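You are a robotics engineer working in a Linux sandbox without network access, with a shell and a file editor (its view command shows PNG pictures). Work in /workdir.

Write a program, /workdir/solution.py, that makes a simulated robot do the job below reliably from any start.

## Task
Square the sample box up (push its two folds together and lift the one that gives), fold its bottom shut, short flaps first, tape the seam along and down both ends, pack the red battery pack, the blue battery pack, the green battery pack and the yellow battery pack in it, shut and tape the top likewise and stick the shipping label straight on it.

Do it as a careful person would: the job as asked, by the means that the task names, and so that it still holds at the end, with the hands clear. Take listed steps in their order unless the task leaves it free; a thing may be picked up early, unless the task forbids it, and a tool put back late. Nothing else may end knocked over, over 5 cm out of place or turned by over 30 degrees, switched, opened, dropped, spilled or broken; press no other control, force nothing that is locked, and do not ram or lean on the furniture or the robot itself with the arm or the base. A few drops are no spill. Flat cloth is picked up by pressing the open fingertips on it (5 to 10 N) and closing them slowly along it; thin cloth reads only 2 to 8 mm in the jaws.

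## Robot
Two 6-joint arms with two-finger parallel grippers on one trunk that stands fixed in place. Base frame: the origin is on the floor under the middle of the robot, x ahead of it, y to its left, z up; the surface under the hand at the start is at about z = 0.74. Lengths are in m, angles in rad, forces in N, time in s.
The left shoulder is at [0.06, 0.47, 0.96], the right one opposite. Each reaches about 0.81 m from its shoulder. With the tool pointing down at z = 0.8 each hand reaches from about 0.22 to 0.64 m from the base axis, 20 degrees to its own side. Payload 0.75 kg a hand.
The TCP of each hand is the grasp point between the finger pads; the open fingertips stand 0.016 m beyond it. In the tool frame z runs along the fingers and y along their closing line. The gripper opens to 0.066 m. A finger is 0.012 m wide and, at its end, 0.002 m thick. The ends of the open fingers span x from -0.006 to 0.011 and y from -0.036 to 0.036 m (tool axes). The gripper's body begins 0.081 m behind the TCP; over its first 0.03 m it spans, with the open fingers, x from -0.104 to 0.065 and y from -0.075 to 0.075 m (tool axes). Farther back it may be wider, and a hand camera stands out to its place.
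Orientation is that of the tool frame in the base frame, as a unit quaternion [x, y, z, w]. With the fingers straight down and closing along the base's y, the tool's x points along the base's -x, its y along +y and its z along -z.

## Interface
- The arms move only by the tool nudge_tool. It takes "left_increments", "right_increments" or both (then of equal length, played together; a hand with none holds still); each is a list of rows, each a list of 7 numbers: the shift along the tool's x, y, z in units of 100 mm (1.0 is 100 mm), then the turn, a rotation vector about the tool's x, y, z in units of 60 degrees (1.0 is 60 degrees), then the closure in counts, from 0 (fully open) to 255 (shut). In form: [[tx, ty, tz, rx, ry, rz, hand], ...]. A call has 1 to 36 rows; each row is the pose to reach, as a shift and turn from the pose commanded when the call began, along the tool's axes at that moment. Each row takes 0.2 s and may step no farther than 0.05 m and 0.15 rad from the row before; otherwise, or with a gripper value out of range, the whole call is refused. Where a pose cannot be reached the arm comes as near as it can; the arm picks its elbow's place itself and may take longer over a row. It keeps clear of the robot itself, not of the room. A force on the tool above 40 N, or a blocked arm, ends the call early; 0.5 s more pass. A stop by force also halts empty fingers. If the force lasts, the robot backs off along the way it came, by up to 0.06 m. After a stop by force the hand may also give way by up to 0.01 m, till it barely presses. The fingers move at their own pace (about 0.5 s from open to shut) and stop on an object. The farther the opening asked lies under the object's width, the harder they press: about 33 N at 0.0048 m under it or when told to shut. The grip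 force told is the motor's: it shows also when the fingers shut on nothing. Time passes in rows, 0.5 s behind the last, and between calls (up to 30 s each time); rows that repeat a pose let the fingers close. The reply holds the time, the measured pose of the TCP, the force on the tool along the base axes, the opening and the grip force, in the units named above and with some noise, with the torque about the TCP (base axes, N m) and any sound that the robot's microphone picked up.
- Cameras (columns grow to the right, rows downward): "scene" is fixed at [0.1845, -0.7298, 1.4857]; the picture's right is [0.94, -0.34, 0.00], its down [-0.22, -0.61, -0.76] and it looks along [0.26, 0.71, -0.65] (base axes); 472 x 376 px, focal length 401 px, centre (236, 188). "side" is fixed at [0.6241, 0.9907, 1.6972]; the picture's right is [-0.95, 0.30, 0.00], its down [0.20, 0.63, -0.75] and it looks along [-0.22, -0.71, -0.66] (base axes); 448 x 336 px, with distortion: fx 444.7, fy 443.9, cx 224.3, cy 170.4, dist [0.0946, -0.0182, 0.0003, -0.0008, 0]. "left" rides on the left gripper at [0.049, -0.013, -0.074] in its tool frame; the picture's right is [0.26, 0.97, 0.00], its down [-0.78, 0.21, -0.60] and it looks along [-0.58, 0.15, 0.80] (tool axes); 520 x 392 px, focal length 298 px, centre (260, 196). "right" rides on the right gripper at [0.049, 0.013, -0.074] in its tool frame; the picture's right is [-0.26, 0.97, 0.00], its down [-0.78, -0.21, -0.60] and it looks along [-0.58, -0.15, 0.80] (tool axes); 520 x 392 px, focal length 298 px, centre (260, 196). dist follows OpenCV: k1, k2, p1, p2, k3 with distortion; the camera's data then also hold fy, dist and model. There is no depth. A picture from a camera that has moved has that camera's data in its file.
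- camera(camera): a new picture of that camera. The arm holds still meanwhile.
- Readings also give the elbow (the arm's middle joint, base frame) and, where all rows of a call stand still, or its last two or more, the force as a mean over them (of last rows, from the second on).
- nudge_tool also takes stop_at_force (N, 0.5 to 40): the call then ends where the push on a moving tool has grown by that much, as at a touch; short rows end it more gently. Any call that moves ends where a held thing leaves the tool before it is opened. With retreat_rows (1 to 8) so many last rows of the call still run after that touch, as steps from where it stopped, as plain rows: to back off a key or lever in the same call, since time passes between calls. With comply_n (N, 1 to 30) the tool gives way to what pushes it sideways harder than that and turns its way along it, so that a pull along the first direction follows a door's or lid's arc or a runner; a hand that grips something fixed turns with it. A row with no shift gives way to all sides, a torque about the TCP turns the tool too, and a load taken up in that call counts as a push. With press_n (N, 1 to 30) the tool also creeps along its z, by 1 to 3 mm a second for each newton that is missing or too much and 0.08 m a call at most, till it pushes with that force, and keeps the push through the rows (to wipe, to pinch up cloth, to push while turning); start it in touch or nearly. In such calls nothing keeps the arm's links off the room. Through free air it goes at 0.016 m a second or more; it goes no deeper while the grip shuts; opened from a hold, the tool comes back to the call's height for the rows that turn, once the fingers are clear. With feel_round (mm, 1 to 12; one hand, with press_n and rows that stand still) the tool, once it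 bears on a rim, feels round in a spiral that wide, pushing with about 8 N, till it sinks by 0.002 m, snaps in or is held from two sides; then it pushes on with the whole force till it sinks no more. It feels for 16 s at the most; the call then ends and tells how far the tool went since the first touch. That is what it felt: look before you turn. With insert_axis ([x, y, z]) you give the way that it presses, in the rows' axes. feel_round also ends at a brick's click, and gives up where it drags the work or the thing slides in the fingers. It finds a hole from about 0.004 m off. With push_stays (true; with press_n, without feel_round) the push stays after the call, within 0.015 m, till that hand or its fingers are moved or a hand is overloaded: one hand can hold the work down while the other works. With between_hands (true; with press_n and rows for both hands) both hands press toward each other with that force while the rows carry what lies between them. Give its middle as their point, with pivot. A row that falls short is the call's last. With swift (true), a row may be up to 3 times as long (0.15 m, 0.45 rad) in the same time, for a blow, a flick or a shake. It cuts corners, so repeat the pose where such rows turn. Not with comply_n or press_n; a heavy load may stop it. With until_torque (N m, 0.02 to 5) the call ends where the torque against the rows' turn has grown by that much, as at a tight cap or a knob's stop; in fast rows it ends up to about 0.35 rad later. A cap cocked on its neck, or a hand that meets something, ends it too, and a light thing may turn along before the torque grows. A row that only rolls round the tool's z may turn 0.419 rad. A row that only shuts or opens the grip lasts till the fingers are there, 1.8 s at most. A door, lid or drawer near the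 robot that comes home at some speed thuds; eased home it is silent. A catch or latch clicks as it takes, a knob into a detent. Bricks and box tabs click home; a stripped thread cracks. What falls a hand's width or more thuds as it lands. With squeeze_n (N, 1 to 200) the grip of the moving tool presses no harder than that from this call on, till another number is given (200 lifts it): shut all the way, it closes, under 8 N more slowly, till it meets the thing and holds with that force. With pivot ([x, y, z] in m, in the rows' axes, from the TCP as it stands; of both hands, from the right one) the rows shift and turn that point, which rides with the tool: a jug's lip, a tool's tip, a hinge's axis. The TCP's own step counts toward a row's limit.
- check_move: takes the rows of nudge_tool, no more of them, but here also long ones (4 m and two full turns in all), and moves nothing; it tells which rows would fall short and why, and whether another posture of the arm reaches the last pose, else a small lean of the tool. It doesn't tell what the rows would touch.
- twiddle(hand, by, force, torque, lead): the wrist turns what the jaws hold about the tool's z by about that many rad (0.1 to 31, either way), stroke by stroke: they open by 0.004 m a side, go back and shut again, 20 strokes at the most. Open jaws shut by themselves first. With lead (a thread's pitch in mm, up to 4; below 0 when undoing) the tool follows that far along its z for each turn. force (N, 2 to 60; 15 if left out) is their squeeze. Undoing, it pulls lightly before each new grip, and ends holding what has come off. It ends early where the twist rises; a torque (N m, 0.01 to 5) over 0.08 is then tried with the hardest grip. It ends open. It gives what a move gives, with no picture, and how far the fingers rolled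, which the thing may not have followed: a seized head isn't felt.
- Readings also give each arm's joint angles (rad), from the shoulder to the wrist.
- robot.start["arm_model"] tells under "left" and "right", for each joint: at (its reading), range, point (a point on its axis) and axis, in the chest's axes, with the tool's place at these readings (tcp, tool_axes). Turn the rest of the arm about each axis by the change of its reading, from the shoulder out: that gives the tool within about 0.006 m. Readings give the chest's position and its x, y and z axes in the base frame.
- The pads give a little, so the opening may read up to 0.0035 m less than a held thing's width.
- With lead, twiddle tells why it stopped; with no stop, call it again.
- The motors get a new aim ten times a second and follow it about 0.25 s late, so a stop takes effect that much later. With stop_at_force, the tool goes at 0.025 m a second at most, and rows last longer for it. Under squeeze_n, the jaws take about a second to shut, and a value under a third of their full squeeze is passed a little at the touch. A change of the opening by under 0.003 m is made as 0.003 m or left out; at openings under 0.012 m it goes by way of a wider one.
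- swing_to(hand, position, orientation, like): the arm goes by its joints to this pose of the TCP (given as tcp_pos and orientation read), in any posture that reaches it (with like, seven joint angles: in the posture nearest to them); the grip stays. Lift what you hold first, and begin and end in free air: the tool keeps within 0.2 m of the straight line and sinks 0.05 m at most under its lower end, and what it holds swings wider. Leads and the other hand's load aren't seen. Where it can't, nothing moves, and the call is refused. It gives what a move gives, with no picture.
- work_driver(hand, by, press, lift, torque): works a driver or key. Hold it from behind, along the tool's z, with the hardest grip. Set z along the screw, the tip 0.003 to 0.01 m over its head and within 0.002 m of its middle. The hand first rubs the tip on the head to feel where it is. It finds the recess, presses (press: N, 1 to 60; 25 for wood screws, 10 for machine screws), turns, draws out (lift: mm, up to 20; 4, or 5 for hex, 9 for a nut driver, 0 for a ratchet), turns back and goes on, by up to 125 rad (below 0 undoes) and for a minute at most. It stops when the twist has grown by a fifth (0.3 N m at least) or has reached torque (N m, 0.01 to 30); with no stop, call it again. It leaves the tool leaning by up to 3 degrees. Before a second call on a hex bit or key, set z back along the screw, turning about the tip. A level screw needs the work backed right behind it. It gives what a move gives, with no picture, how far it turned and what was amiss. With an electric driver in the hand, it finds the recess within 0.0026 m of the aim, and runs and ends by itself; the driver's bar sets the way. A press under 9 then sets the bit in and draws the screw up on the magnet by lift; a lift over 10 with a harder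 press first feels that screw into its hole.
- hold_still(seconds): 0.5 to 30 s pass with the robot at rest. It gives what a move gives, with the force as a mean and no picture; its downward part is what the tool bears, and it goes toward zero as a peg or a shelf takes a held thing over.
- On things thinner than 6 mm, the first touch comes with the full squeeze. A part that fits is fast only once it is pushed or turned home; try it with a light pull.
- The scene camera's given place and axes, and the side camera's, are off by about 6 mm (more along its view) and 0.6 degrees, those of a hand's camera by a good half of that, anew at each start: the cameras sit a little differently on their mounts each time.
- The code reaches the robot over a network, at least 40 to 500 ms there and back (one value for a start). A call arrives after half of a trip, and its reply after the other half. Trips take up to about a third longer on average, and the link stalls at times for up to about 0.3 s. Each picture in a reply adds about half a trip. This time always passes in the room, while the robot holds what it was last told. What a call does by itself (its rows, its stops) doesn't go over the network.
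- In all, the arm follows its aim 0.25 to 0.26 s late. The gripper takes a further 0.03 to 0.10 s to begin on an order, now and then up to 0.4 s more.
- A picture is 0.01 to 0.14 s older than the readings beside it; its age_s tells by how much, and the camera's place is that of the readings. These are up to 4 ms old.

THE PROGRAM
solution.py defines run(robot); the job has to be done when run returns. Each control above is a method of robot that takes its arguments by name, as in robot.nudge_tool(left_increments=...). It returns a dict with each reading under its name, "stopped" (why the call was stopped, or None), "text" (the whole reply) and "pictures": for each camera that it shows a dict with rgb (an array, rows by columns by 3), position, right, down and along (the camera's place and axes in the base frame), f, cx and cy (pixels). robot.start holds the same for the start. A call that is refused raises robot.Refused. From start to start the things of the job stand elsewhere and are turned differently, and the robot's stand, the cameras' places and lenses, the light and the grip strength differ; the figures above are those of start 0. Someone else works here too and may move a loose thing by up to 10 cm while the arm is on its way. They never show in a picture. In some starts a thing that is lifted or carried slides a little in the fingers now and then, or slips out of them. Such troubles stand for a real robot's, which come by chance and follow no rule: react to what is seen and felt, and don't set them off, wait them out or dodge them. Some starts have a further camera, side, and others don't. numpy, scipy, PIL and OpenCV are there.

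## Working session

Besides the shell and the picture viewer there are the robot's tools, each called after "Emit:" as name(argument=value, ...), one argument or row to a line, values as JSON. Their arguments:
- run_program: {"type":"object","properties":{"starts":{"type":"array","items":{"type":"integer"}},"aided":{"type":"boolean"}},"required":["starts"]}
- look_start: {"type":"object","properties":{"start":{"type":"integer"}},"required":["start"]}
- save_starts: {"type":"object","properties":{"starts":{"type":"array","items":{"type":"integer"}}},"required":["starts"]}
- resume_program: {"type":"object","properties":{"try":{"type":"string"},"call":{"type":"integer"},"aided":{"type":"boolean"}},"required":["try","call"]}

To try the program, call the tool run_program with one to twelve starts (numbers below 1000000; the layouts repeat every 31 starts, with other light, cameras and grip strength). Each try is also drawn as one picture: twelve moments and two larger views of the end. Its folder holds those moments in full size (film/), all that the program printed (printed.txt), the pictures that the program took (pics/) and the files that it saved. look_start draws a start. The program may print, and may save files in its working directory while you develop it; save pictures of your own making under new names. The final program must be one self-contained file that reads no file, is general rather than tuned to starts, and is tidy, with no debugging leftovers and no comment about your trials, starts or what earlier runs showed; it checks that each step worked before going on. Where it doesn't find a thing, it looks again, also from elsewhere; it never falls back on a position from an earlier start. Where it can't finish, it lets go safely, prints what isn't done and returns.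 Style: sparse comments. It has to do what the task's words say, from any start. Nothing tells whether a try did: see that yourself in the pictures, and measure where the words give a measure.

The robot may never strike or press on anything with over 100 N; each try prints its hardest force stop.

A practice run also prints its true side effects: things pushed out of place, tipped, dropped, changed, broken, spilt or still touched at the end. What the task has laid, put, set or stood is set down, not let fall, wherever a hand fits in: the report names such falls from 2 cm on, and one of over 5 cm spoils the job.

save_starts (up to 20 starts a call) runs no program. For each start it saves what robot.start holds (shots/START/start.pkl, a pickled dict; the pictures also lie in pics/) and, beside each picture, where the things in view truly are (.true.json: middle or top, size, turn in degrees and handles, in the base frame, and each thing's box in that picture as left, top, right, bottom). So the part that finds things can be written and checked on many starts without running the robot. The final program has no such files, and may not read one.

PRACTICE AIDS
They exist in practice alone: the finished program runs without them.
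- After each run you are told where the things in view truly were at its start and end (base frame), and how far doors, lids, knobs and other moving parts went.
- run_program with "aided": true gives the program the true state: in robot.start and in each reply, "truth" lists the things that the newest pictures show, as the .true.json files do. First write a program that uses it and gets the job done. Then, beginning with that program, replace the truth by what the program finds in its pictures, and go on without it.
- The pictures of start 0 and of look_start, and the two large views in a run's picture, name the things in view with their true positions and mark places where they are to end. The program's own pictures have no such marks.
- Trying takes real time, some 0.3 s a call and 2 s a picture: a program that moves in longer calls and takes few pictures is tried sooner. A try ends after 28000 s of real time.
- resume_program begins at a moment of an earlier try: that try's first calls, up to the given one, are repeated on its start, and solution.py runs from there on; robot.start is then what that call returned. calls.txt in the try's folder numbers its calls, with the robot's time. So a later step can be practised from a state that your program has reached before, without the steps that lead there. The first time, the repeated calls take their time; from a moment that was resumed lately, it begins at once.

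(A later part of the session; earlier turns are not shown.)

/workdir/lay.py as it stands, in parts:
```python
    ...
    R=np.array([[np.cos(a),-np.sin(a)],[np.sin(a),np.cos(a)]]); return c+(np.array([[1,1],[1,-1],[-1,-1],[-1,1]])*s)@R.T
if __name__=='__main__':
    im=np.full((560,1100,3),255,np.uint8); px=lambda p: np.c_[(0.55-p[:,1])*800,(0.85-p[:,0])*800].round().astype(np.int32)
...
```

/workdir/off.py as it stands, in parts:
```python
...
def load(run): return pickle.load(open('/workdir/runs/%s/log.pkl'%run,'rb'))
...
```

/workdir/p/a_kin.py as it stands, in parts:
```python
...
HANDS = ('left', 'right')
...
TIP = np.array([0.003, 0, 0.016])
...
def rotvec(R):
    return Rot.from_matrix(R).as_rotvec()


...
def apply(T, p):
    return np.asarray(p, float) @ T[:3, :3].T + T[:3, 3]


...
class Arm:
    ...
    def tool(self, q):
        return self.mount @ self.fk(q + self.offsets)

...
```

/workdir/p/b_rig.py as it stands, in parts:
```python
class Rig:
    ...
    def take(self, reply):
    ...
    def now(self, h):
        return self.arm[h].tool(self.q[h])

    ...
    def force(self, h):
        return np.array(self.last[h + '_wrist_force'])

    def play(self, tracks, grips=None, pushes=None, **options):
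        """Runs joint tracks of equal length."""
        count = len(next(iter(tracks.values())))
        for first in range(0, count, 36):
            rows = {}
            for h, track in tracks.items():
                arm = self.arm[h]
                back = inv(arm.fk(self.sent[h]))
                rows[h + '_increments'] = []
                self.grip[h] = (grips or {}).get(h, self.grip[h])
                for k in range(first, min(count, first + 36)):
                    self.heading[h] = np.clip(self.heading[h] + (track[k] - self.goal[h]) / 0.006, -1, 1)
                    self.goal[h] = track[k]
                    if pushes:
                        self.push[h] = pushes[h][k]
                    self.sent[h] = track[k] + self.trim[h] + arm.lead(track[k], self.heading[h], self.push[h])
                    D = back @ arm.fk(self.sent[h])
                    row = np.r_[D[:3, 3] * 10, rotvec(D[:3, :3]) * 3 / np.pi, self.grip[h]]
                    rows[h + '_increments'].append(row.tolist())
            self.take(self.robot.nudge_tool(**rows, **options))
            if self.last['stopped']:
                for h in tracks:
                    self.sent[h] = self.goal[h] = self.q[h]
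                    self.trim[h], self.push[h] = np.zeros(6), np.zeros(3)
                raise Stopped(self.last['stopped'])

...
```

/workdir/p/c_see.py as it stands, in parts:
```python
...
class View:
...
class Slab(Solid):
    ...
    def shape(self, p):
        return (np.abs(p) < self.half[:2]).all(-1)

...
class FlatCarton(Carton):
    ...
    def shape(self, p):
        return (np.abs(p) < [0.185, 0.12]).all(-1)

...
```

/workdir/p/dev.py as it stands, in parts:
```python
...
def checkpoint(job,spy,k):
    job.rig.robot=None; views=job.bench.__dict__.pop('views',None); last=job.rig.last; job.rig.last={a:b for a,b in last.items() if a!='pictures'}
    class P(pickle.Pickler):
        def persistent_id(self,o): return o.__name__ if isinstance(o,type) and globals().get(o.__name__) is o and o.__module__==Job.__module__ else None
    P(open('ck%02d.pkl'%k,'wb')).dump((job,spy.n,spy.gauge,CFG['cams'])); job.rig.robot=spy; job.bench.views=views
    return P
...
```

Emit:
run_program(
  starts=[0,4,12],
  aided=true,
)

```text
start 0: the program ran to its end; ended at 1646 s after 702 calls; force stops 0; side effects: none; picture: runs/044_start0/film.png
truly, at the start (base frame, m): sample box middle [0.406, -0.097, 0.742], turned -71.0 degrees; battery pack middle [0.334, 0.134, 0.75], turned 167.0 degrees; sample box inside top [0.368, -0.11, 0.818], turned -71.0 degrees; battery pack middle [0.301, 0.311, 0.75], turned -67.0 degrees; battery pack middle [0.473, 0.112, 0.75], turned 18.0 degrees; battery pack middle [0.46, 0.237, 0.75], turned 10.0 degrees; shipping label middle [0.607, 0.198, 0.815], turned -85.0 degrees; sample box left bottom flap middle [0.319, -0.09, 0.748], turned to 0.0 degrees (shut 90.0, open 0.0); sample box front bottom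 flap middle [0.327, -0.124, 0.742], turned to 0.0 degrees (shut 90.0, open 0.0); sample box left wall middle [0.395, -0.064, 0.748], turned to 2.0 degrees (shut 90.0, open 0.0); sample box left top flap middle [0.47, -0.038, 0.748], turned to 0.0 degrees (shut 90.0, open 0.0); clipboard middle [0.5, 0.375, 0.746], turned -88.0 degrees; sample box back bottom flap middle [0.375, -0.266, 0.751], turned to 0.0 degrees (shut 90.0, open 0.0); sample box front top flap middle [0.485, -0.07, 0.742], turned to 0.0 degrees (shut 90.0, open 0.0); sample box back wall middle [0.454, -0.239, 0.751], turned to 178.0 degrees (shut 90.0, open 0.0); label feeder middle [0.633, 0.2, 0.777], turned -85.0 degrees
truly, at the end (base frame, m): sample box middle [0.367, -0.016, 0.742], turned -85.0 degrees; battery pack middle [0.31, 0.421, 0.75], turned -180.0 degrees; sample box inside top [0.327, -0.019, 0.818], turned -85.0 degrees; battery pack middle [0.301, 0.311, 0.75], turned -67.0 degrees; battery pack middle [0.339, 0.21, 0.75], turned 0.0 degrees; battery pack middle [0.46, 0.237, 0.75], turned 10.0 degrees; shipping label middle [0.607, 0.198, 0.815], turned -85.0 degrees; sample box back bottom flap middle [0.296, -0.159, 0.809], turned to 0.0 degrees (shut 90.0, open 0.0); red tape gun middle [0.44, -0.45, 0.769], turned 6.0 degrees; sample box right bottom flap middle [0.304, -0.201, 0.774], turned to -0.0 degrees (shut 90.0, open 0.0); sample box back wall middle [0.379, -0.151, 0.809], turned to 154.9 degrees (shut 90.0, open 0.0); sample box right wall middle [0.383, -0.194, 0.774], turned to 25.1 degrees (shut 90.0, open 0.0); sample box back top flap middle [0.463, -0.143, 0.809], turned to 0.0 degrees (shut 90.0, open 0.0); sample box right top flap middle [0.463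, -0.186, 0.774], turned to -0.0 degrees (shut 90.0, open 0.0); clipboard middle [0.5, 0.375, 0.746], turned -88.0 degrees; spare tape roll middle [0.36, -0.635, 0.764], turned 90.0 degrees
truly, parts that move: sample box left bottom flap turns from 90 (shut) to 0 (open) degrees: 0 at the start, 0 to 0.1 on the way, 0.1 at the end; sample box front bottom flap turns from 90 (shut) to 0 (open) degrees: 0 at the start, 0 to 0.1 on the way, 0 at the end; sample box left wall turns from 90 (shut) to 0 (open) degrees: 2 at the start, 2 to 77.9 on the way, 25.1 at the end; sample box left top flap turns from 90 (shut) to 0 (open) degrees: 0 at the start, 0 to 0.1 on the way, 0.1 at the end; sample box back bottom flap turns from 90 (shut) to 0 (open) degrees: 0 at the start, 0 to 0 on the way, 0 at the end; sample box front top flap turns from 90 (shut) to 0 (open) degrees: 0 at the start, 0 to 0.1 on the way, 0.1 at the end; sample box back wall turns from 90 (shut) to 0 (open) degrees: 178 at the start, 102.1 to 178 on the way, 154.9 at the end; sample box back top flap turns from 90 (shut) to 0 (open) degrees: 0 at the start, 0 to 0 on the way, 0 at the end
0.0 0.0 -0.2 | err -0.6 -1.5 -0.0 1.0 -0.2 -0.0 -0.1 nan -0.2
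  [309] near box True share 0.37 moved -0.3 1.0 -0.1 -0.0
  [319] box k=0 looks=1 share 0.46 at 375.2 -124.8 -85.1 1.2 87.7 -0.0 -0.0 0.0 -0.2 | err -0.8 -1.1 0.0 1.1 -0.2 -0.0 -0.1 nan -0.2
  [327] near box True share 0.38 moved -0.5 2.0 0.1 -0.0
trouble: the flat box does not come to its place
  [341] box k=0 looks=1 share 0.45 at 375.3 -124.9 -85.3 1.3 87.7 -0.0 -0.0 0.0 -0.2 | err -1.0 -1.2 -0.1 1.2 -0.2 -0.0 -0.1 nan -0.2
  [349] near box True share 0.36 moved -0.2 0.2 -0.1 -0.0
  [359] box k=0 looks=1 share 0.45 at 375.2 -125.1 -85.3 1.4 87.7 -0.0 -0.0 0.0 -0.2 | err -1.0 -1.3 -0.1 1.3 -0.2 -0.0 -0.1 nan -0.2
  [367] near box True share 0.38 moved -0.5 0.1 -0.1 -0.0
  [377] box k=0 looks=1 share 0.46 at 375.2 -125.1 -85.3 1.5 87.7 -0.0 -0.0 0.0 -0.2 | err -0.7 -1.3 0.0 1.4 -0.2 -0.0 -0.1 nan -0.2
  [385] near box True share 0.36 moved -0.6 0.2 -0.1 -0.0
  [395] box k=0 looks=1 share 0.44 at 374.0 -125.8 -86.0 1.4 87.7 0.0 -0.0 0.0 -0.3 | err -0.9 -1.0 0.0 1.3 -0.2 0.0 -0.1 nan -0.3
  [402] near box True share 0.34 moved -0.5 2.0 -0.0 -0.0
  [412] box k=0 looks=1 share 0.45 at 374.4 -125.6 -86.7 1.2 87.7 0.0 -0.0 0.0 -0.3 | err -0.7 -1.2 -0.1 1.1 -0.2 0.0 -0.1 nan -0.3
== 3 fetch the far packs [413] t=902
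== 4 square the box up [414] t=902
  [420] box k=0 looks=1 share 0.47 at 374.3 -125.7 -86.8 1.0 87.7 0.0 -0.0 0.0 -0.3 | err -0.8 -1.3 -0.1 0.9 -0.2 0.0 -0.1 nan -0.3
  [525] box k=None looks=2 share 0.07 at 369.9 -46.9 -86.8 0.0 0.0 0.0 0.0 0.0 0.0 | err -2.4 37.8 -2.0 -0.1 -64.9 0.0 0.0 0.0 -0.1
trouble: the box is not to be seen
  [611] box k=None looks=2 share 0.02 at 374.3 -125.7 -86.8 1.0 87.7 0.0 -0.0 0.0 -0.3 | err 2.0 -41.0 -2.0 0.9 22.8 0.0 -0.0 0.0 -0.4
trouble: the box is not to be seen
  [697] box k=None looks=2 share 0.02 at 374.3 -125.7 -86.8 1.0 87.7 0.0 -0.0 0.0 -0.3 | err 2.0 -41.0 -2.0 0.9 22.8 0.0 -0.0 0.0 -0.4
trouble: the box is not to be seen
Traceback (most recent call last):
  File "solution.py", line 1359, in bring_box
    self.find_box()
    ~~~~~~~~~~~~~^^
  File "solution.py", line 1339, in find_box
    return self.bench.find('box', *guesses)
           ~~~~~~~~~~~~~~~^^^^^^^^^^^^^^^^^
  File "solution.py", line 1900, in find
    try: k=_find(self,name,*guesses,hands=hands)
           ~~~~~^^^^^^^^^^^^^^^^^^^^^^^^^^^^^^^^
  File "solution.py", line 1079, in find
    raise Trouble('the %s is not to be seen' % name)
<run_path>.Trouble: the box is not to be seen

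start 4: the program ran to its end; ended at 818 s after 475 calls; force stops 0; side effects: none; picture: runs/044_start4/film.png
truly, at the start (base frame, m): sample box middle [0.355, -0.174, 0.742], turned -64.0 degrees; battery pack middle [0.302, 0.03, 0.75], turned 76.0 degrees; sample box inside top [0.32, -0.191, 0.818], turned -64.0 degrees; battery pack middle [0.311, 0.222, 0.75], turned 86.0 degrees; battery pack middle [0.433, 0.02, 0.75], turned -46.0 degrees; battery pack middle [0.504, 0.126, 0.75], turned -6.0 degrees; shipping label middle [0.613, 0.048, 0.815], turned -90.0 degrees; sample box left wall middle [0.34, -0.142, 0.748], turned to 2.0 degrees (shut 90.0, open 0.0); sample box left top flap middle [0.412, -0.107, 0.748], turned to 0.0 degrees (shut 90.0, open 0.0); sample box front top flap middle [0.431, -0.137, 0.742], turned to 0.0 degrees (shut 90.0, open 0.0); sample box left bottom flap middle [0.268, -0.177, 0.748], turned to 0.0 degrees (shut 90.0, open 0.0); sample box front bottom flap middle [0.28, -0.211, 0.742], turned to 0.0 degrees (shut 90.0, open 0.0); sample box back wall middle [0.421, -0.308, 0.751], turned to 178.0 degrees (shut 90.0, open 0.0); sample box back top flap middle [0.497, -0.271, 0.751], turned to 0.0 degrees (shut 90.0, open 0.0); sample box back bottom flap middle [0.346, -0.345, 0.751], turned to 0.0 degrees (shut 90.0, open 0.0); sample box right wall middle [0.437, -0.34, 0.744], turned to 2.0 degrees (shut 90.0, open 0.0)
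truly, at the end (base frame, m): battery pack middle [0.311, 0.221, 0.77], turned 87.0 degrees; sample box inside top [0.325, -0.098, 0.818], turned -85.0 degrees; battery pack middle [0.311, 0.222, 0.75], turned 86.0 degrees; battery pack middle [0.323, 0.325, 0.77], turned -1.0 degrees; battery pack middle [0.323, 0.326, 0.75], turned 0.0 degrees; shipping label middle [0.613, 0.048, 0.815], turned -90.0 degrees; sample box right bottom flap middle [0.302, -0.286, 0.744], turned to -0.0 degrees (shut 90.0, open 0.0); sample box back bottom flap middle [0.295, -0.251, 0.751], turned to 0.0 degrees (shut 90.0, open 0.0); sample box right wall middle [0.382, -0.279, 0.744], turned to 2.0 degrees (shut 90.0, open 0.0); sample box back wall middle [0.379, -0.243, 0.751], turned to 178.0 degrees (shut 90.0, open 0.0); sample box right top flap middle [0.462, -0.271, 0.744], turned to -0.0 degrees (shut 90.0, open 0.0); sample box back top flap middle [0.462, -0.236, 0.751], turned to 0.0 degrees (shut 90.0, open 0.0); clipboard middle [0.5, 0.275, 0.746], turned -88.0 degrees; red tape gun middle [0.483, -0.575, 0.769], turned 5.0 degrees
truly, parts that move: sample box left wall turns from 90 (shut) to 0 (open) degrees: 2 at the start, 2 to 2 on the way, 2 at the end; sample box left top flap turns from 90 (shut) to 0 (open) degrees: 0 at the start, 0 to 0 on the way, 0 at the end; sample box front top flap turns from 90 (shut) to 0 (open) degrees: 0 at the start, 0 to 0.1 on the way, 0.1 at the end; sample box left bottom flap turns from 90 (shut) to 0 (open) degrees: 0 at the start, 0 to 0 on the way, 0 at the end; sample box front bottom flap turns from 90 (shut) to 0 (open) degrees: 0 at the start, 0 to 0.1 on the way, 0.1 at the end; sample box back wall turns from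 90 (shut) to 0 (open) degrees: 178 at the start, 178 to 178 on the way, 178 at the end; sample box back top flap turns from 90 (shut) to 0 (open) degrees: 0 at the start, 0 to 0 on the way, 0 at the end; sample box back bottom flap turns from 90 (shut) to 0 (open) degrees: 0 at the start, 0 to 0 on the way, 0 at the end
re 0.37 moved 0.0 -0.3 0.6 -0.0
  [303] box k=0 looks=1 share 0.46 at 377.3 -165.4 -81.6 0.4 87.7 0.0 -0.0 -0.0 -0.1 | err -0.1 -1.2 -0.0 0.5 -0.2 0.0 -0.1 -0.0 -0.1
  [310] near box True share 0.39 moved -0.8 2.6 0.1 -0.0
  [320] box k=0 looks=1 share 0.45 at 376.1 -162.7 -82.1 0.7 87.7 0.0 -0.0 -0.0 -0.1 | err -0.9 1.3 -0.4 0.8 -0.2 0.0 -0.1 -0.0 -0.1
  [326] near box True share 0.39 moved -0.8 -0.3 0.3 -0.0
  [336] box k=0 looks=1 share 0.44 at 376.8 -166.1 -82.1 0.5 87.7 0.0 -0.0 -0.0 -0.1 | err -0.0 -1.4 -0.0 0.6 -0.2 0.0 -0.1 -0.0 -0.1
  [344] near box True share 0.37 moved -0.2 0.8 -0.0 -0.0
  [354] box k=0 looks=1 share 0.45 at 376.8 -165.7 -82.1 0.4 87.8 0.0 -0.0 -0.0 -0.1 | err -0.2 -1.2 0.1 0.5 -0.1 0.0 -0.1 -0.0 -0.1
  [361] near box True share 0.36 moved -0.1 0.6 -0.1 -0.0
trouble: the flat box does not come to its place
  [375] box k=0 looks=1 share 0.45 at 376.2 -163.0 -82.3 1.0 87.7 0.0 0.0 -0.0 -0.1 | err -0.8 1.4 -0.1 1.1 -0.2 0.0 -0.1 -0.0 -0.1
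  [382] near box True share 0.37 moved -1.0 -0.2 0.2 -0.0
  [392] box k=0 looks=1 share 0.44 at 375.6 -163.5 -82.6 0.9 87.7 0.0 0.0 -0.0 -0.1 | err -1.2 1.3 -0.4 1.0 -0.2 0.0 -0.1 -0.0 -0.1
  [398] near box True share 0.37 moved -0.3 -0.0 0.3 -0.0
  [408] box k=0 looks=1 share 0.43 at 375.5 -163.9 -83.0 1.1 87.7 0.0 0.0 -0.0 -0.1 | err -1.0 1.4 -0.4 1.2 -0.2 0.0 -0.1 -0.0 -0.1
  [416] near box True share 0.37 moved -0.4 -0.1 0.3 -0.0
  [426] box k=0 looks=1 share 0.45 at 376.2 -167.4 -83.2 0.7 87.8 0.0 0.0 -0.0 -0.1 | err -0.4 -1.6 -0.2 0.8 -0.1 0.0 -0.1 -0.0 -0.1
  [433] near box True share 0.36 moved -0.6 0.9 0.0 -0.0
  [443] box k=0 looks=1 share 0.46 at 375.8 -162.5 -83.5 1.1 87.7 0.0 0.0 -0.0 -0.1 | err -0.9 1.5 -0.3 1.2 -0.2 0.0 -0.1 -0.0 -0.1
  [450] near box True share 0.38 moved -0.6 -0.2 0.2 -0.0
  [460] box k=0 looks=1 share 0.46 at 376.3 -165.9 -83.8 0.5 87.8 0.0 0.0 -0.0 -0.1 | err -0.4 -1.2 -0.0 0.6 -0.1 0.0 -0.1 -0.0 -0.1
  [466] near box True share 0.39 moved -0.1 2.8 0.2 -0.0
trouble: the flat box does not come to its place
Traceback (most recent call last):
  File "solution.py", line 1981, in run
    try: main(robot)
         ~~~~^^^^^^^
  File "solution.py", line 1972, in main
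    try: job.attempt(action,*args)
         ~~~~~~~~~~~^^^^^^^^^^^^^^
  File "solution.py", line 1119, in attempt
    return action(*args)
  File "solution.py", line 1372, in bring_box
    raise Trouble('the flat box does not come to its place')
<run_path>.Trouble: the flat box does not come to its place

start 12: the program ran to its end; ended at 1062 s after 555 calls; force stops 0; side effects: none; picture: runs/044_start12/film.png
truly, at the start (base frame, m): sample box middle [0.408, -0.306, 0.742], turned -65.0 degrees; battery pack middle [0.335, -0.041, 0.75], turned 8.0 degrees; sample box inside top [0.372, -0.323, 0.818], turned -65.0 degrees; battery pack middle [0.331, 0.11, 0.75], turned 81.0 degrees; battery pack middle [0.506, -0.107, 0.75], turned -6.0 degrees; battery pack middle [0.514, -0.003, 0.75], turned -33.0 degrees; shipping label middle [0.631, -0.097, 0.815], turned -94.0 degrees; sample box front bottom flap middle [0.332, -0.341, 0.742], turned to 0.0 degrees (shut 90.0, open 0.0); sample box left bottom flap middle [0.321, -0.308, 0.748], turned to 0.0 degrees (shut 90.0, open 0.0); sample box left wall middle [0.394, -0.274, 0.748], turned to 2.0 degrees (shut 90.0, open 0.0); sample box back bottom flap middle [0.395, -0.478, 0.751], turned to 0.0 degrees (shut 90.0, open 0.0); sample box back wall middle [0.471, -0.442, 0.751], turned to 178.0 degrees (shut 90.0, open 0.0); sample box left top flap middle [0.466, -0.241, 0.748], turned to 0.0 degrees (shut 90.0, open 0.0); sample box front top flap middle [0.484, -0.271, 0.742], turned to 0.0 degrees (shut 90.0, open 0.0); sample box right bottom flap middle [0.413, -0.508, 0.744], turned to -0.0 degrees (shut 90.0, open 0.0); sample box right wall middle [0.486, -0.475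, 0.744], turned to 2.0 degrees (shut 90.0, open 0.0)
truly, at the end (base frame, m): sample box middle [0.375, -0.023, 0.742], turned -87.0 degrees; battery pack middle [0.307, 0.222, 0.79], turned 0.0 degrees; sample box inside top [0.336, -0.025, 0.818], turned -87.0 degrees; battery pack middle [0.309, 0.222, 0.77], turned 0.0 degrees; battery pack middle [0.556, -0.198, 0.75], turned -89.0 degrees; battery pack middle [0.311, 0.22, 0.75], turned 0.0 degrees; shipping label middle [0.631, -0.097, 0.815], turned -94.0 degrees; sample box back bottom flap middle [0.299, -0.158, 0.82], turned to 0.0 degrees (shut 90.0, open 0.0); sample box back wall middle [0.382, -0.153, 0.82], turned to 150.3 degrees (shut 90.0, open 0.0); sample box right bottom flap middle [0.305, -0.203, 0.779], turned to -0.0 degrees (shut 90.0, open 0.0); sample box right wall middle [0.385, -0.199, 0.779], turned to 29.7 degrees (shut 90.0, open 0.0); sample box back top flap middle [0.466, -0.149, 0.82], turned to 0.0 degrees (shut 90.0, open 0.0); sample box right top flap middle [0.465, -0.195, 0.779], turned to -0.0 degrees (shut 90.0, open 0.0)
truly, parts that move: sample box front bottom flap turns from 90 (shut) to 0 (open) degrees: 0 at the start, 0 to 0.1 on the way, 0.1 at the end; sample box left bottom flap turns from 90 (shut) to 0 (open) degrees: 0 at the start, 0 to 0 on the way, 0 at the end; sample box left wall turns from 90 (shut) to 0 (open) degrees: 2 at the start, 2 to 79.9 on the way, 29.7 at the end; sample box back bottom flap turns from 90 (shut) to 0 (open) degrees: 0 at the start, 0 to 0 on the way, 0 at the end; sample box back wall turns from 90 (shut) to 0 (open) degrees: 178 at the start, 100.1 to 178 on the way, 150.3 at the end; sample box left top flap turns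 from 90 (shut) to 0 (open) degrees: 0 at the start, 0 to 0 on the way, 0 at the end; sample box front top flap turns from 90 (shut) to 0 (open) degrees: 0 at the start, 0 to 0.1 on the way, 0.1 at the end; sample box right bottom flap turns from 90 (shut) to 0 (open) degrees: -0 at the start, -0 to -0 on the way, -0 at the end
e share 1.00 moved -0.3 -0.1 0.2 -0.2
  [172] red k=0 looks=1 share 0.98 at 303.4 222.7 -0.1 0.3 | err 0.1 1.4 -0.3 0.3
== 2 bring the box to its place [173] t=300
  [180] box k=0 looks=1 share 0.46 at 437.2 -373.9 -65.1 0.1 87.9 -0.0 -0.0 0.0 -0.1 | err -0.7 0.6 0.0 0.1 -0.1 -0.0 -0.0 0.0 -0.1
  [187] near box True share 0.42 moved -1.6 0.4 -0.1 -0.0
  [197] box k=0 looks=1 share 0.45 at 400.1 -197.0 -84.1 0.3 87.8 -0.0 -0.0 0.0 -0.1 | err -0.8 0.1 -0.3 0.4 -0.1 -0.0 -0.1 0.0 -0.1
  [204] near box True share 0.37 moved -0.6 -0.3 0.2 -0.0
  [214] box k=0 looks=1 share 0.47 at 378.6 -170.2 -86.5 0.0 87.8 -0.0 -0.0 0.0 -0.1 | err -0.9 -0.3 -0.3 0.0 -0.1 -0.0 -0.1 0.0 -0.1
  [220] near box True share 0.36 moved -0.2 0.2 0.3 -0.0
  [230] box k=0 looks=1 share 0.44 at 377.1 -166.9 -86.6 -0.0 87.8 -0.0 0.0 0.0 -0.1 | err -1.1 -0.2 -0.4 0.0 -0.1 -0.0 -0.1 0.0 -0.1
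== 3 fetch the far packs [231] t=408
== 4 square the box up [232] t=408
  [238] box k=0 looks=1 share 0.45 at 377.0 -164.8 -86.3 0.6 87.7 -0.0 0.0 0.0 -0.1 | err -1.2 1.8 -0.2 0.6 -0.2 -0.0 -0.1 0.0 -0.1
  [245] near box True share 0.37 moved -0.7 -0.5 0.3 -0.0
  [255] box k=0 looks=1 share 0.46 at 377.0 -167.3 -86.5 0.1 87.7 -0.0 0.0 0.0 -0.1 | err -0.9 -0.5 -0.3 0.1 -0.2 -0.0 -0.1 0.0 -0.1
  [263] near box True share 0.36 moved -0.4 0.3 0.3 -0.0
  [273] box k=0 looks=1 share 0.47 at 376.8 -166.9 -86.6 -0.2 87.7 -0.0 0.0 0.0 -0.1 | err -0.8 -0.4 -0.3 -0.1 -0.2 -0.0 -0.1 0.0 -0.1
  [378] box k=None looks=2 share 0.05 at 372.0 -88.1 -86.6 0.0 0.0 0.0 0.0 0.0 0.0 | err -4.2 0.6 0.2 -0.2 -60.3 0.0 -0.1 0.0 0.0
trouble: the box is not to be seen
  [464] box k=None looks=2 share 0.02 at 376.8 -166.9 -86.6 -0.2 87.7 -0.0 0.0 0.0 -0.1 | err 0.6 -78.2 0.2 -0.4 27.5 -0.0 -0.1 0.0 -0.1
trouble: the box is not to be seen
  [550] box k=None looks=2 share 0.04 at 376.8 -166.9 -86.6 -0.2 87.7 -0.0 0.0 0.0 -0.1 | err 0.6 -78.2 0.2 -0.4 27.5 -0.0 -0.1 0.0 -0.1
trouble: the box is not to be seen
Traceback (most recent call last):
  File "solution.py", line 1359, in bring_box
    self.find_box()
    ~~~~~~~~~~~~~^^
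  File "solution.py", line 1339, in find_box
    return self.bench.find('box', *guesses)
           ~~~~~~~~~~~~~~~^^^^^^^^^^^^^^^^^
  File "solution.py", line 1900, in find
    try: k=_find(self,name,*guesses,hands=hands)
           ~~~~~^^^^^^^^^^^^^^^^^^^^^^^^^^^^^^^^
  File "solution.py", line 1079, in find
    raise Trouble('the %s is not to be seen' % name)
<run_path>.Trouble: the box is not to be seen
```

```bash
cd /workdir; ls src runs/044_start0 runs/044_start0/film | head -80; grep -v "^ *$" runs/044_start0/printed.txt | head -50 | cut -c1-200
```

```text
runs/044_start0:
calls.txt
ck00.pkl
ck01.pkl
ck02.pkl
ck03.pkl
ck04.pkl
film
film.png
log.pkl
pics
printed.txt
s01.png
s02.png
s03.png
s04.png
solution.py
survey.pkl

runs/044_start0/film:
00_0s.png
01_47s.png
02_83s.png
03_149s.png
04_243s.png
05_390s.png
06_535s.png
07_796s.png
08_931s.png
09_1147s.png
10_1344s.png
11_1646s.png

src:
box.py
dev.py
e1.py
e10.py
e11.py
e12.py
e13.py
e14.py
e15.py
e16.py
e17.py
e18.py
e19.py
e2.py
e20.py
e21.py
e22.py
e23.py
e24.py
e25.py
e26.py
e27.py
e28.py
e29.py
e3.py
e30.py
e31.py
e32.py
e33.py
e34.py
e35.py
e4.py
e5.py
e6.py
e7.py
e8.py
e9.py
kin.py
over.py
rig.py
rig0.py
tape.py
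tape2.py
tape3.py
top.py
== 0 find the things [0] t=0
  gauge [-0.6 -1.3  0. ] -0.09
  box share 0.51 at 430.3 -170.1 -71.1 0.7 | err 0.9 -0.5 0.2 0.7
  gun share 0.78 at 438.7 -451.4 6.3 -0.2 | err 0.0 -0.1 0.4 -0.2
  label share 0.77 at 606.2 196.1 4.9 0.1 | err -0.5 -0.3 -0.0 -0.2
  red share 0.95 at 333.4 132.4 -12.8 -0.5 | err -0.2 -0.4 0.3 -0.5
  blue share 0.95 at 301.3 309.8 -67.1 0.2 | err 0.4 -0.1 0.0 0.2
  green share 0.94 at 472.7 111.4 17.8 -0.4 | err 0.1 0.8 -0.1 -0.4
  yellow share 0.90 at 459.9 235.8 10.2 0.1 | err 0.1 0.2 0.2 0.1
== 1 clear the place for the box [70] t=161
  [73] green k=0 looks=1 share 1.00 at 473.3 111.3 17.8 -1.1 | err 0.7 0.6 -0.1 -1.1
  [81] near green True share 1.00 moved 0.0 0.1 -0.0 0.1
  [95] green k=0 looks=1 share 0.81 at 342.9 209.4 -0.0 -0.5 | err 4.2 0.6 0.1 -0.5
  [98] red k=0 looks=1 share 0.99 at 334.4 132.7 -12.7 -0.8 | err 0.8 -0.2 0.4 -0.8
  [106] near red True share 1.00 moved -0.2 -0.2 0.0 -0.0
  [120] red k=0 looks=1 share 1.00 at 311.0 420.4 0.2 -0.4 | err 0.9 0.6 0.3 -0.4
== 2 bring the box to its place [121] t=272
  [127] box k=0 looks=1 share 0.48 at 429.4 -170.4 -71.2 1.0 87.8 -0.0 -0.1 0.0 -0.1 | err -0.0 -0.8 -0.0 1.0 -0.1 -0.0 -0.1 nan -0.1
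  [133] near box True share 0.41 moved -1.0 1.3 0.1 -0.0
  [143] box k=0 looks=1 share 0.41 at 378.3 -131.6 -80.9 0.2 87.8 -0.1 -0.1 0.0 -0.1 | err -0.9 -0.6 -0.8 0.1 -0.1 -0.1 -0.2 nan -0.1
  [151] near box True share 0.37 moved 2.0 -0.4 0.7 0.0
  [161] box k=0 looks=1 share 0.45 at 372.2 -125.3 -82.3 1.2 87.8 -0.1 -0.1 0.0 -0.1 | err -0.4 -1.5 0.1 1.0 -0.1 -0.1 -0.2 nan -0.1
  [167] near box True share 0.40 moved -0.9 2.4 0.0 -0.0
  [177] box k=0 looks=1 share 0.45 at 376.6 -123.8 -83.6 1.3 87.8 -0.1 -0.1 0.0 -0.1 | err -0.4 -1.2 0.0 1.2 -0.1 -0.1 -0.2 nan -0.1
  [184] near box True share 0.37 moved -0.1 0.5 -0.1 -0.0
  [194] box k=0 looks=1 share 0.42 at 376.2 -124.3 -83.8 1.4 87.8 -0.0 -0.0 0.0 -0.1 | err -0.6 -1.5 0.0 1.3 -0.1 -0.0 -0.1 nan -0.1
  [202] near box True share 0.35 moved -0.7 0.1 -0.2 -0.0
  [212] box k=0 looks=1 share 0.45 at 375.4 -124.7 -84.3 1.7 87.8 -0.0 -0.0 0.0 -0.2 | err -0.7 -1.0 -0.0 1.6 -0.2 -0.0 -0.1 nan -0.2
  [220] near box True share 0.39 moved -1.1 1.6 0.0 -0.0
trouble: the flat box does not come to its place
  [234] box k=0 looks=1 share 0.44 at 376.4 -124.4 -84.3 1.3 87.8 -0.0 -0.0 0.0 -0.2 | err -0.6 -1.4 0.0 1.2 -0.2 -0.0 -0.1 nan -0.2
  [241] near box True share 0.39 moved -0.3 2.3 0.0 -0.0
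  [251] box k=0 looks=1 share 0.45 at 376.2 -124.3 -84.3 1.3 87.8 -0.0 -0.0 0.0 -0.2 | err -0.9 -1.1 -0.0 1.2 -0.2 -0.0 -0.1 nan -0.2
  [259] near box True share 0.38 moved -0.3 -0.0 -0.1 -0.0
  [269] box k=0 looks=1 share 0.45 at 375.8 -125.5 -84.7 1.1 87.8 -0.0 -0.0 0.0 -0.2 | err -0.6 -1.5 -0.1 1.0 -0.2 -0.0 -0.1 nan -0.2
  [276] near box True share 0.40 moved -0.6 2.3 0.1 -0.0
  [286] box k=0 looks=1 share 0.45 at 375.7 -124.9 -84.6 1.4 87.7 -0.0 -0.0 0.0 -0.2 | err -0.8 -1.1 0.1 1.3 -0.2 -0.0 -0.1 nan -0.2
  [293] near box True share 0.38 moved -0.7 2.0 -0.0 -0.0
  [303] box k=0 looks=1 share 0.45 at 375.9 -125.3 -84.7 1.1 87.7 -0.0 -0.0 0.0 -0.2 | err -0.6 -1.5 -0.0 1.0 -0.2 -0.0 -0.1 nan -0.2
  [309] near box True share 0.37 moved -0.3 1.0 -0.1 -0.0
  [319] box k=0 looks=1 share 0.46 at 375.2 -124.8 -85.1 1.2 87.7 -0.0 -0.0 0.0 -0.2 | err -0.8 -1.1 0.0 1.1 -0.2 -0.0 -0.1 nan -0.2
  [327] near box True share 0.38 moved -0.5 2.0 0.1 -0.0
trouble: the flat box does not come to its place
  [341] box k=0 looks=1 share 0.45 at 375.3 -124.9 -85.3 1.3 87.7 -0.0 -0.0 0.0 -0.2 | err -1.0 -1.2 -0.1 1.2 -0.2 -0.0 -0.1 nan -0.2
  [349] near box True share 0.36 moved -0.2 0.2 -0.1 -0.0
  [359] box k=0 looks=1 share 0.45 at 375.2 -125.1 -85.3 1.4 87.7 -0.0 -0.0 0.0 -0.2 | err -1.0 -1.3 -0.1 1.3 -0.2 -0.0 -0.1 nan -0.2
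  [367] near box True share 0.38 moved -0.5 0.1 -0.1 -0.0
  [377] box k=0 looks=1 share 0.46 at 375.2 -125.1 -85.3 1.5 87.7 -0.0 -0.0 0.0 -0.2 | err -0.7 -1.3 0.0 1.4 -0.2 -0.0 -0.1 nan -0.2
  [385] near box True share 0.36 moved -0.6 0.2 -0.1 -0.0
  [395] box k=0 looks=1 share 0.44 at 374.0 -125.8 -86.0 1.4 87.7 0.0 -0.0 0.0 -0.3 | err -0.9 -1.0 0.0 1.3 -0.2 0.0 -0.1 nan -0.3
```

```bash
cd /workdir; grep -n "def square" -A62 src/*.py | cut -d- -f3- | cut -c1-170 | head -90
```

```text
(no output)
```

```bash
cd /workdir; grep -n "^def \|^class " src/box.py src/over.py src/top.py src/tape3.py; cat src/box.py | cut -c1-220 | head -120
```

```text
src/box.py:1:def boxframe(g):
src/box.py:18:def tumble(g,B,n,half,goal,lift,alpha=40,squeeze=7):
src/box.py:38:def level(B):
src/box.py:41:def fold_short(g,B,rim,amax=150,hold=0,start=0):
src/box.py:53:def yaw(g,h,B,rim,goal,ang):
src/box.py:60:def flap_point(top,b,k,ang,r):
src/box.py:64:def fold_long(g,B,rim):
src/box.py:74:def straddle(top,a,d,z,t=40):
src/box.py:77:def gunpose(g):
src/box.py:79:def gunerr(g,G):
src/box.py:85:def inhand(g,H):
src/box.py:91:def gunat(top,a,d,z,psi):
src/box.py:94:def tapeinfo(g): print('  ',[ {k:v for k,v in t.items()} for t in g.robot.truth if 'tape' in t['name'] and 'gun' not in t['name'] and 'spare' not in t['name']])
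src/box.py:95:def look(g,h,eye,at,tag,downs=None):
src/box.py:100:def gunsetup(g,run):
src/box.py:103:def takegun(g,t=28,x=-0.030,z=0.005):
src/box.py:114:def beside(top,a,d,z,y=0.056,t=40):
src/box.py:117:def tapepass(g,H,top,a,F=6,end=0.058):
src/over.py:1:def tumble2(g,c,n,half,goal,lift,spin=0,squeeze=7,lean=60):
src/over.py:31:def spread(g,top,a,far=-75):
src/over.py:38:def pack(g,h,p,yaw,c,a,k):
src/top.py:1:def fold_short2(g,top,a,amax=150):
src/top.py:15:def fold_long2(g,top,a,start=0):
src/tape3.py:1:def gungrip(arm,G):
src/tape3.py:11:def takegun2(g):
src/tape3.py:18:def branch(arm,T,sign=-1):
src/tape3.py:20:def tapepass2(g,H,top,a,F=6,FW=6,end=0.045):
def boxframe(g):
    """x along the long wall from the left fold, y from the front wall to the back wall, z toward the top."""
    T={t['name'][11:]:t for t in g.robot.truth if t['name'].startswith('sample box ')}
    P=[];Q=[]
    loc={'left wall':(-.1118,0,0),'right wall':(.1118,0,0),'back wall':(0,.0768,0)}
    for k,v in loc.items():
        if k in T: P.append(v); Q.append(T[k]['centre'])
    t=thing(g.robot,'sample box')
    if t: P.append((0,-.0768,0)); Q.append(t['centre'])
    for e,sg in (('top',1),('bottom',-1)):
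        for k,v in (('left',(-.1118,0,.0418)),('right',(.1118,0,.0418)),('front',(0,-.0768,.0455)),('back',(0,.0768,.0455))):
            if k+' '+e+' flap' in T: P.append(np.array(v)*[1,1,sg]); Q.append(T[k+' '+e+' flap']['pivot'])
    P=np.array(P)*[1,1,-1]; Q=np.array(Q)
    R=Rot.align_vectors(Q-Q.mean(0),P-P.mean(0))[0].as_matrix(); p=Q.mean(0)-R@P.mean(0)
    res=np.abs(P@R.T+p-Q).max()
    print('box',p.round(4),'x',R[:,0].round(2),'bottom',R[:,2].round(2),'res %.4f n=%d'%(res,len(P)))
    return pose(p,R)
def tumble(g,B,n,half,goal,lift,alpha=40,squeeze=7):
    """n: the level direction from the box to the left hand. The box tips away from the robot."""
    u=np.cross(n,Z); d=unit(u-Z); c=B[:3,3]
    G={h:tip(c+k*n*half,-k*n*np.cos(rad(alpha))+d*np.sin(rad(alpha)),-k*np.cross(d,n),(0.003,0,0.016)) for h,k in zip(HANDS,(1,-1))}
    K=dict(zip(HANDS,(1,-1)))
    Q={h:best(g,h,[shift(G[h],K[h]*n*0.04+Z*0.1),shift(G[h],K[h]*n*0.04+Z*0.1)@FLIP]) for h in HANDS}
    g.sweep(Q,{h:0 for h in HANDS}); print(Q)
    for h in HANDS:
        R=g.aim(h)[:3,:3]; side=np.sign(R[:,0]@-n*K[h]); print(h,'camera inward' if side>0 else 'mount inward')
        G[h]=tip(c+K[h]*n*half,R[:,2],R[:,1],(0.009 if side>0 else -0.003,0,0.016))
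    g.follow({h:shift(G[h],K[h]*n*0.012) for h in HANDS}); g.settle(*HANDS,near=0.002)
    g.follow({h:[G[h],(G[h],-K[h]*n*squeeze)] for h in HANDS},step=0.005); state(g,'squeezed')
    def at(p,a): 
        M=pose(p,turn(n,a))@pose(-c)
        return {h:(M@G[h],-K[h]*n*squeeze) for h in HANDS}
    hi=np.r_[c[:2],lift]; hi2=np.r_[goal[:2],lift]
    S=[at(hi,0)]+[at(hi+(hi2-hi)*t,t*np.pi/2) for t in np.arange(1,7)/6]+[at(goal+Z*0.012,np.pi/2)]
    g.follow({h:[s[h] for s in S] for h in HANDS},step=0.012,swing=0.07); g.settle(*HANDS,tries=1); state(g,'turned'); snap(g,'side',tag='turned')
    E=at(goal,np.pi/2); g.follow(E,step=0.004); state(g,'down')
    g.follow({h:[E[h][0],shift(E[h][0],K[h]*n*0.015),shift(E[h][0],K[h]*n*0.05+Z*0.1)] for h in HANDS},step=0.012)
def level(B):
    a=B[:3,0]*[1,1,0]
    return unit(a)
def fold_short(g,B,rim,amax=150,hold=0,start=0):
    a=level(B); a=a if a[1]<0 else -a; top=np.r_[B[:2,3],rim-0.0037]
    def P(k,ang):
        r=np.interp(ang,[60,130],[0.055,0.042]); t=np.interp(ang,[95,145],[20,4])
        e=k*a; n=e*np.cos(rad(ang))+Z*np.sin(rad(ang)); p=top+e*0.1118+(Z*np.cos(rad(ang))-e*np.sin(rad(ang)))*r+n*0.003
        return tip(p,tilt(-e,t),-a,(0.003,0,0.016)), -n*0.16/r
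    K={'left':-1,'right':1}
    g.sweep({h:shift(P(K[h],start)[0],K[h]*a*0.03+Z*0.06) for h in HANDS},{h:255 for h in HANDS})
    g.follow({h:shift(P(K[h],start)[0],K[h]*a*0.01) for h in HANDS}); g.settle(*HANDS,near=0.002)
    g.follow({h:[P(K[h],x) for x in np.linspace(start+5,amax,14)] for h in HANDS},step=0.008,rest=2); state(g,'short'); print(angles(g.robot))
    if hold: g.take(g.robot.hold_still(seconds=hold)); print(angles(g.robot))
    g.follow({h:[P(K[h],125)[0],P(K[h],100)[0],up(P(K[h],90)[0],0.13)] for h in HANDS},step=0.01)
def yaw(g,h,B,rim,goal,ang):
    b=np.cross(Z,level(B)); b=b if b[0]>0 else -b
    p=np.r_[B[:2,3],rim+0.05]-b*0.0768
    T=tip(p,-Z,b); g.sweep({h:best(g,h,[up(T,0.07)])},{h:110}); g.follow({h:up(T,0.04)}); g.settle(h); g.follow({h:T},step=0.01); g.jaws(h,255); state(g,'pinch',[h])
    c=np.r_[B[:2,3],0]
    S=[pose(c+(np.r_[goal,0]-c)*t+Z*0.002,turn(Z,ang*t))@pose(-c)@T for t in np.linspace(0,1,9)]
    g.follow({h:S},step=0.008,swing=0.06); g.settle(h,tries=1); state(g,'yawed',[h]); g.jaws(h,110); g.follow({h:up(S[-1],0.08)})
def flap_point(top,b,k,ang,r):
    """b: level direction to the left flap; k=1 left, -1 right."""
    e=k*b; n=e*np.cos(rad(ang))+Z*np.sin(rad(ang))
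    return top+e*0.0768+(Z*np.cos(rad(ang))-e*np.sin(rad(ang)))*r+n*0.002,-n
def fold_long(g,B,rim):
    a=level(B); a=a if a[0]>0 else -a; b=np.cross(Z,a); top=np.r_[B[:2,3],rim]
    def P(k,ang):
        p,n=flap_point(top,b,k,ang,0.055); return tip(p,tilt(-k*b,30),b,(0.003,0,0.016)),n*4.5*min(1,ang/50+0.2)
    K={'left':1,'right':-1}
    g.sweep({h:shift(P(K[h],0)[0],K[h]*b*0.03+Z*0.06) for h in HANDS},{h:255 for h in HANDS})
    g.follow({h:shift(P(K[h],0)[0],K[h]*b*0.01) for h in HANDS}); g.settle(*HANDS,near=0.002)
    for x in (15,30,45,60):
        g.follow({h:[P(K[h],x-7),P(K[h],x)] for h in HANDS},step=0.008); state(g,'long'); print(angles(g.robot))
    return P,K
def straddle(top,a,d,z,t=40):
    b=np.cross(Z,a)
    return tip(top+a*d+Z*z,tilt(a,t),b,(-0.003,0,0.016))
def gunpose(g):
    t=thing(g.robot,'red tape gun') or dict(centre=[0.44,-0.45],yaw=6); return pose(np.r_[t['centre'][:2],TABLE],turn(Z,rad(t['yaw'])))
def gunerr(g,G):
    t=thing(g.robot,'red tape gun')
    if t is None: print('gun unseen'); return
    c=apply(inv(G),t['centre'])-[0,0,0.029]; hd=apply(inv(G),t['handles'][0])-[-0.094,-0.0175,0.029]
    print('  gun err centre',(c*1000).round(),'handle',(hd*1000).round(),'in-plane %.1f out %.1f'%(np.degrees((c-hd)[1]/0.094),np.degrees((c-hd)[2]/0.094)),'tq',g.last.get('right_wrist_torque'),'w',g.width['right'])
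ROLLER=np.array([0.1425,-0.0505,0.029])
def inhand(g,H):
    t=thing(g.robot,'red tape gun'); Ti=inv(g.now['right'])
    Q=apply(Ti,[t['centre'],t['handles'][0]]); P=apply(H,[[0,0,0.029],[-0.094,-0.0175,0.029]])
    dp,dq=P[0]-P[1],Q[0]-Q[1]; ang=np.arctan2(dq[0],dq[2])-np.arctan2(dp[0],dp[2]); R=turn(Y,wrap(ang))
    M=pose((Q.mean(0)-R@P.mean(0))*[1,0,1],R); print('  inhand turn %.1f shift'%np.degrees(wrap(ang)),((Q-P)*1000).round().tolist())
    return M@H
def gunat(top,a,d,z,psi):
    b=np.cross(Z,a); R=turn(b,rad(psi))@np.column_stack([a,Z,-b])
    return pose(top+a*d+Z*z-R@ROLLER,R)
def tapeinfo(g): print('  ',[ {k:v for k,v in t.items()} for t in g.robot.truth if 'tape' in t['name'] and 'gun' not in t['name'] and 'spare' not in t['name']])
def look(g,h,eye,at,tag,downs=None):
    eye=np.array(eye,float); d=unit(np.array(at)-eye); Ts=[]
    for r in (0,30,-30,60,-60,90,-90,180):
        right=turn(d,rad(r))@unit(np.cross(d,Z)); Ts.append(pose(eye,np.column_stack([right,np.cross(d,right),d]))@inv(g.arm[h].eye))
    g.sweep({h:best(g,h,Ts)},{h:0}); snap(g,h,tag=tag)
def gunsetup(g,run):
    H,top,a=pickle.load(open('/workdir/runs/%s_start0/tape.pkl'%run,'rb')); arm=g.arm['right']
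    arm.centre=apply(H,[0.02,0,0.025]); arm.load=4.0; arm.point=apply(H,ROLLER); return H,top,a
def takegun(g,t=28,x=-0.030,z=0.005):
    h='right'; arm=g.arm[h]; back=pose([0,0,-0.06])
    for k in range(3):
        G=gunpose(g); L=tip([x,-0.017,z],tilt(X,t),Y,(0.003,0,0.016)); T=G@L; H=inv(L)
        if k==0: g.sweep({h:best(g,h,[up(T@back,0.08)])},{h:60})
        g.follow({h:T@back}); g.settle(h); g.follow({h:T},step=0.01); g.settle(h); g.jaws(h,255); state(g,'gun',[h])
        arm.centre=apply(H,[0.02,0,0.025]); arm.load=4.0
        g.follow({h:up(T,0.05)},step=0.008,rest=3); snap(g,'right',tag='lifted'); H2=inhand(g,H)
        if gap(H,H2)[0]<0.009: break
        g.follow({h:G@inv(H2)},step=0.008); arm.load=0; g.jaws(h,60); g.follow({h:g.aim(h)@back}); snap(g,'right',tag='put')
    arm.point=apply(H2,ROLLER); return H2,T
def beside(top,a,d,z,y=0.056,t=40):
    b=np.cross(Z,a)
    return tip(top+a*d+b*y+Z*z,tilt(-b,t),-a,(0.003,0,0.016))
def tapepass(g,H,top,a,F=6,end=0.058):
    h='right'; b=np.cross(Z,a); W=0.1136; r=0.012
    P=lambda d,z,psi,fa=0,fz=0: (gunat(top,a,d,z,psi)@inv(H),a*fa+Z*fz)
    def rep(tag):
```

```bash
cd /workdir; cat > lg.py <<'EOF'
exec(open('off.py').read())
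class U(pickle.Unpickler):
    def persistent_load(self,name): return globals()[name]
def ld(run,f='log.pkl'): return U(open('/workdir/runs/%s/%s'%(run,f),'rb')).load()
def job_at(run,k): return ld(run,'ck%02d.pkl'%k)[0]
def unpack(p):
    png,f,mid,place,free=p; rgb=cv2.imdecode(png,1); v=View(dict(rgb=rgb,f=f,cx=mid[0]+.5,cy=mid[1]+.5),place); v.free=np.unpackbits(free)[:rgb.shape[0]*rgb.shape[1]].reshape(rgb.shape[:2]).astype(np.float32); return v
def show(run,a,b,hands=HANDS,pt=TIP):
    L,F=ld(run); rig=job_at(run,int(sorted(glob.glob('runs/%s/ck*'%run))[-1][-6:-4])).rig
    for e in L:
        if a<=e['n']<=b and e['call']!='camera':
            rig.take(e['reply']); s='%d %s'%(e['n'],','.join(w for w in e['where'][:2]))
            for h in hands:
                if h+'_increments' in e['args']:
                    A=rig.arm[h].tool(e['goal'][h]); N=rig.now(h); p=apply(N,pt)
                    s+=' | %s at %s miss %s rot %s push %s F %s w %.1f'%(h[0],(p*1000).round().astype(int),((p-apply(A,pt))*1000).round().astype(int),np.degrees(rotvec(N[:3,:3]@A[:3,:3].T)).round().astype(int),e['push'][h].round().astype(int),rig.force(h).round().astype(int),rig.width[h]*1000)
            if '|' in s: print(s.replace('  ',' ').replace('  ',' ').replace('[ ','['),e['reply']['stopped'] or '',' '.join('%s %.0f'%(t['name'][11:],t['now']) for t in e['reply'].get('truth') or [] if t['name'] in WATCH))
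WATCH=['sample box right wall']
if __name__=='__main__' and len(sys.argv)>3 and sys.argv[0]=='lg.py': show(sys.argv[1],int(sys.argv[2]),int(sys.argv[3]),sys.argv[4:] or HANDS)
EOF
python3 lg.py 044_start0 420 445
```

```text
421 square:1410,both:1380 | r at [307 -378 1101] miss [0 -1 4] rot [1 -1 0] push [0 0 0] F [0 0 -2] w 66.0  
422 square:1410,both:1381 | l at [368 63 828] miss [5 -1 8] rot [-1 -1 0] push [0 0 0] F [2 -2 -1] w 0.0  
423 square:1410,both:1381 | r at [387 -287 836] miss [4 2 6] rot [1 -1 0] push [0 0 0] F [1 0 1] w 66.0  
424 square:1413,follow:322 | l at [368 64 754] miss [5 -1 6] rot [0 -1 0] push [0 0 0] F [-2 2 1] w 0.0 | r at [388 -288 770] miss [4 2 6] rot [1 -1 -1] push [0 0 0] F [1 0 1] w 66.0  
425 square:1414,settle:343 | l at [368 65 750] miss [4 0 3] rot [0 0 0] push [0 0 0] F [0 2 2] w 0.0 | r at [385 -289 765] miss [2 0 1] rot [0 0 0] push [0 0 0] F [-1 0 0] w 66.0  
426 square:1414,settle:343 | l at [369 63 751] miss [5 -1 3] rot [-1 0 1] push [0 0 0] F [0 1 0] w 0.0 | r at [384 -289 763] miss [1 0 0] rot [0 0 0] push [0 0 0] F [1 -1 1] w 66.0  
427 square:1414,settle:343 | l at [365 64 748] miss [2 -1 1] rot [0 0 0] push [0 0 0] F [1 0 2] w 0.0  
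428 square:1415,follow:322 | l at [364 65 740] miss [0 0 1] rot [0 0 0] push [0 0 -4] F [-1 3 8] w 0.0 | r at [379 -283 758] miss [-4 2 -1] rot [0 0 1] push [0 0 0] F [-2 -1 1] w 66.0  
429 square:1416,settle:343 | r at [380 -283 758] miss [-3 3 -1] rot [0 0 0] push [0 0 0] F [-2 0 0] w 66.0  
430 square:1416,settle:343 | r at [381 -284 758] miss [-2 2 -1] rot [0 0 1] push [0 0 0] F [-2 -1 0] w 66.0  
431 square:1416,settle:343 | r at [383 -285 758] miss [0 1 -1] rot [0 0 0] push [0 0 0] F [-1 0 0] w 66.0  
432 square:1419,follow:322 | l at [364 64 740] miss [1 -1 0] rot [0 0 0] push [1 -12 -4] F [0 14 9] w 0.0 | r at [387 -274 762] miss [4 1 2] rot [0 0 -1] push [-1 15 0] F [-1 -14 0] w 66.0  
433 square:1421,follow:322 | l at [364 64 740] miss [1 -1 0] rot [0 0 0] push [1 -12 -4] F [-2 14 7] w 0.0 | r at [387 -274 774] miss [4 1 3] rot [0 0 -1] push [-1 15 -1] F [0 -13 -2] w 66.0  
434 square:1421,follow:322 | l at [364 64 740] miss [1 -1 0] rot [0 0 0] push [1 -11 -4] F [-2 14 8] w 0.0 | r at [388 -272 790] miss [6 0 4] rot [0 0 -1] push [-1 14 -1] F [2 -13 -1] w 66.0  
435 square:1421,follow:322 | l at [364 64 740] miss [0 -1 0] rot [0 0 0] push [0 -5 -4] F [-1 9 8] w 0.0 | r at [390 -268 821] miss [8 -7 3] rot [0 -1 -1] push [0 8 -1] F [0 -10 -1] w 66.0  
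436 square:1422,follow:322 | l at [368 68 740] miss [5 3 0] rot [0 0 0] push [0 0 -4] F [-2 8 13] w 0.0 | r at [382 -155 907] miss [6 -3 4] rot [0 -1 -1] push [0 3 -2] F [-2 -3 0] w 66.0  
437 square:1423,follow:322 | r at [384 -154 894] miss [9 -6 2] rot [0 -1 -2] push [0 1 -5] F [-3 -4 1] w 66.0  
438 square:1424,follow:322 | l at [351 191 936] miss [-5 -2 -3] rot [0 1 0] push [0 0 0] F [0 0 -1] w 0.0  
439 square:1431,follow:322 | r at [382 -120 892] miss [9 -7 0] rot [-1 -1 -2] push [0 0 -5] F [-2 -3 -1] w 66.0  
440 square:1431,follow:322 | r at [381 -80 887] miss [10 -5 3] rot [0 -1 -1] push [0 0 -3] F [-2 -3 -1] w 66.0  
441 square:1431,follow:322 | r at [381 -45 871] miss [11 -4 5] rot [0 -1 -1] push [0 0 -1] F [-3 -4 -1] w 66.0  
442 square:1431,follow:322 | r at [382 -15 847] miss [14 -3 7] rot [0 -1 -2] push [0 0 0] F [-2 -5 -1] w 66.0  
443 square:1432,follow:322 | r at [382 -104 979] miss [9 -4 8] rot [0 -1 -2] push [0 0 0] F [0 0 -2] w 66.0  
444 square:1435,find_box:1339 | l at [272 59 1000] miss [-3 0 1] rot [0 -1 0] push [0 0 0] F [-1 2 -1] w 66.0  
445 square:1435,find_box:1339 | l at [273 59 1000] miss [-2 0 1] rot [0 -1 0] push [0 0 0] F [-1 3 -1] w 66.0  
```

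```bash
cd /workdir; grep -ln "roof\|140" src/e*.py; grep -n "140" src/e*.py | cut -c1-160 | head
```

```text
src/e10.py
src/e10.py:32:    for th,F in ((95,5),(110,3),(125,1),(140,0)):
src/e10.py:34:    snap(g,'side','scene',tag='140')
```

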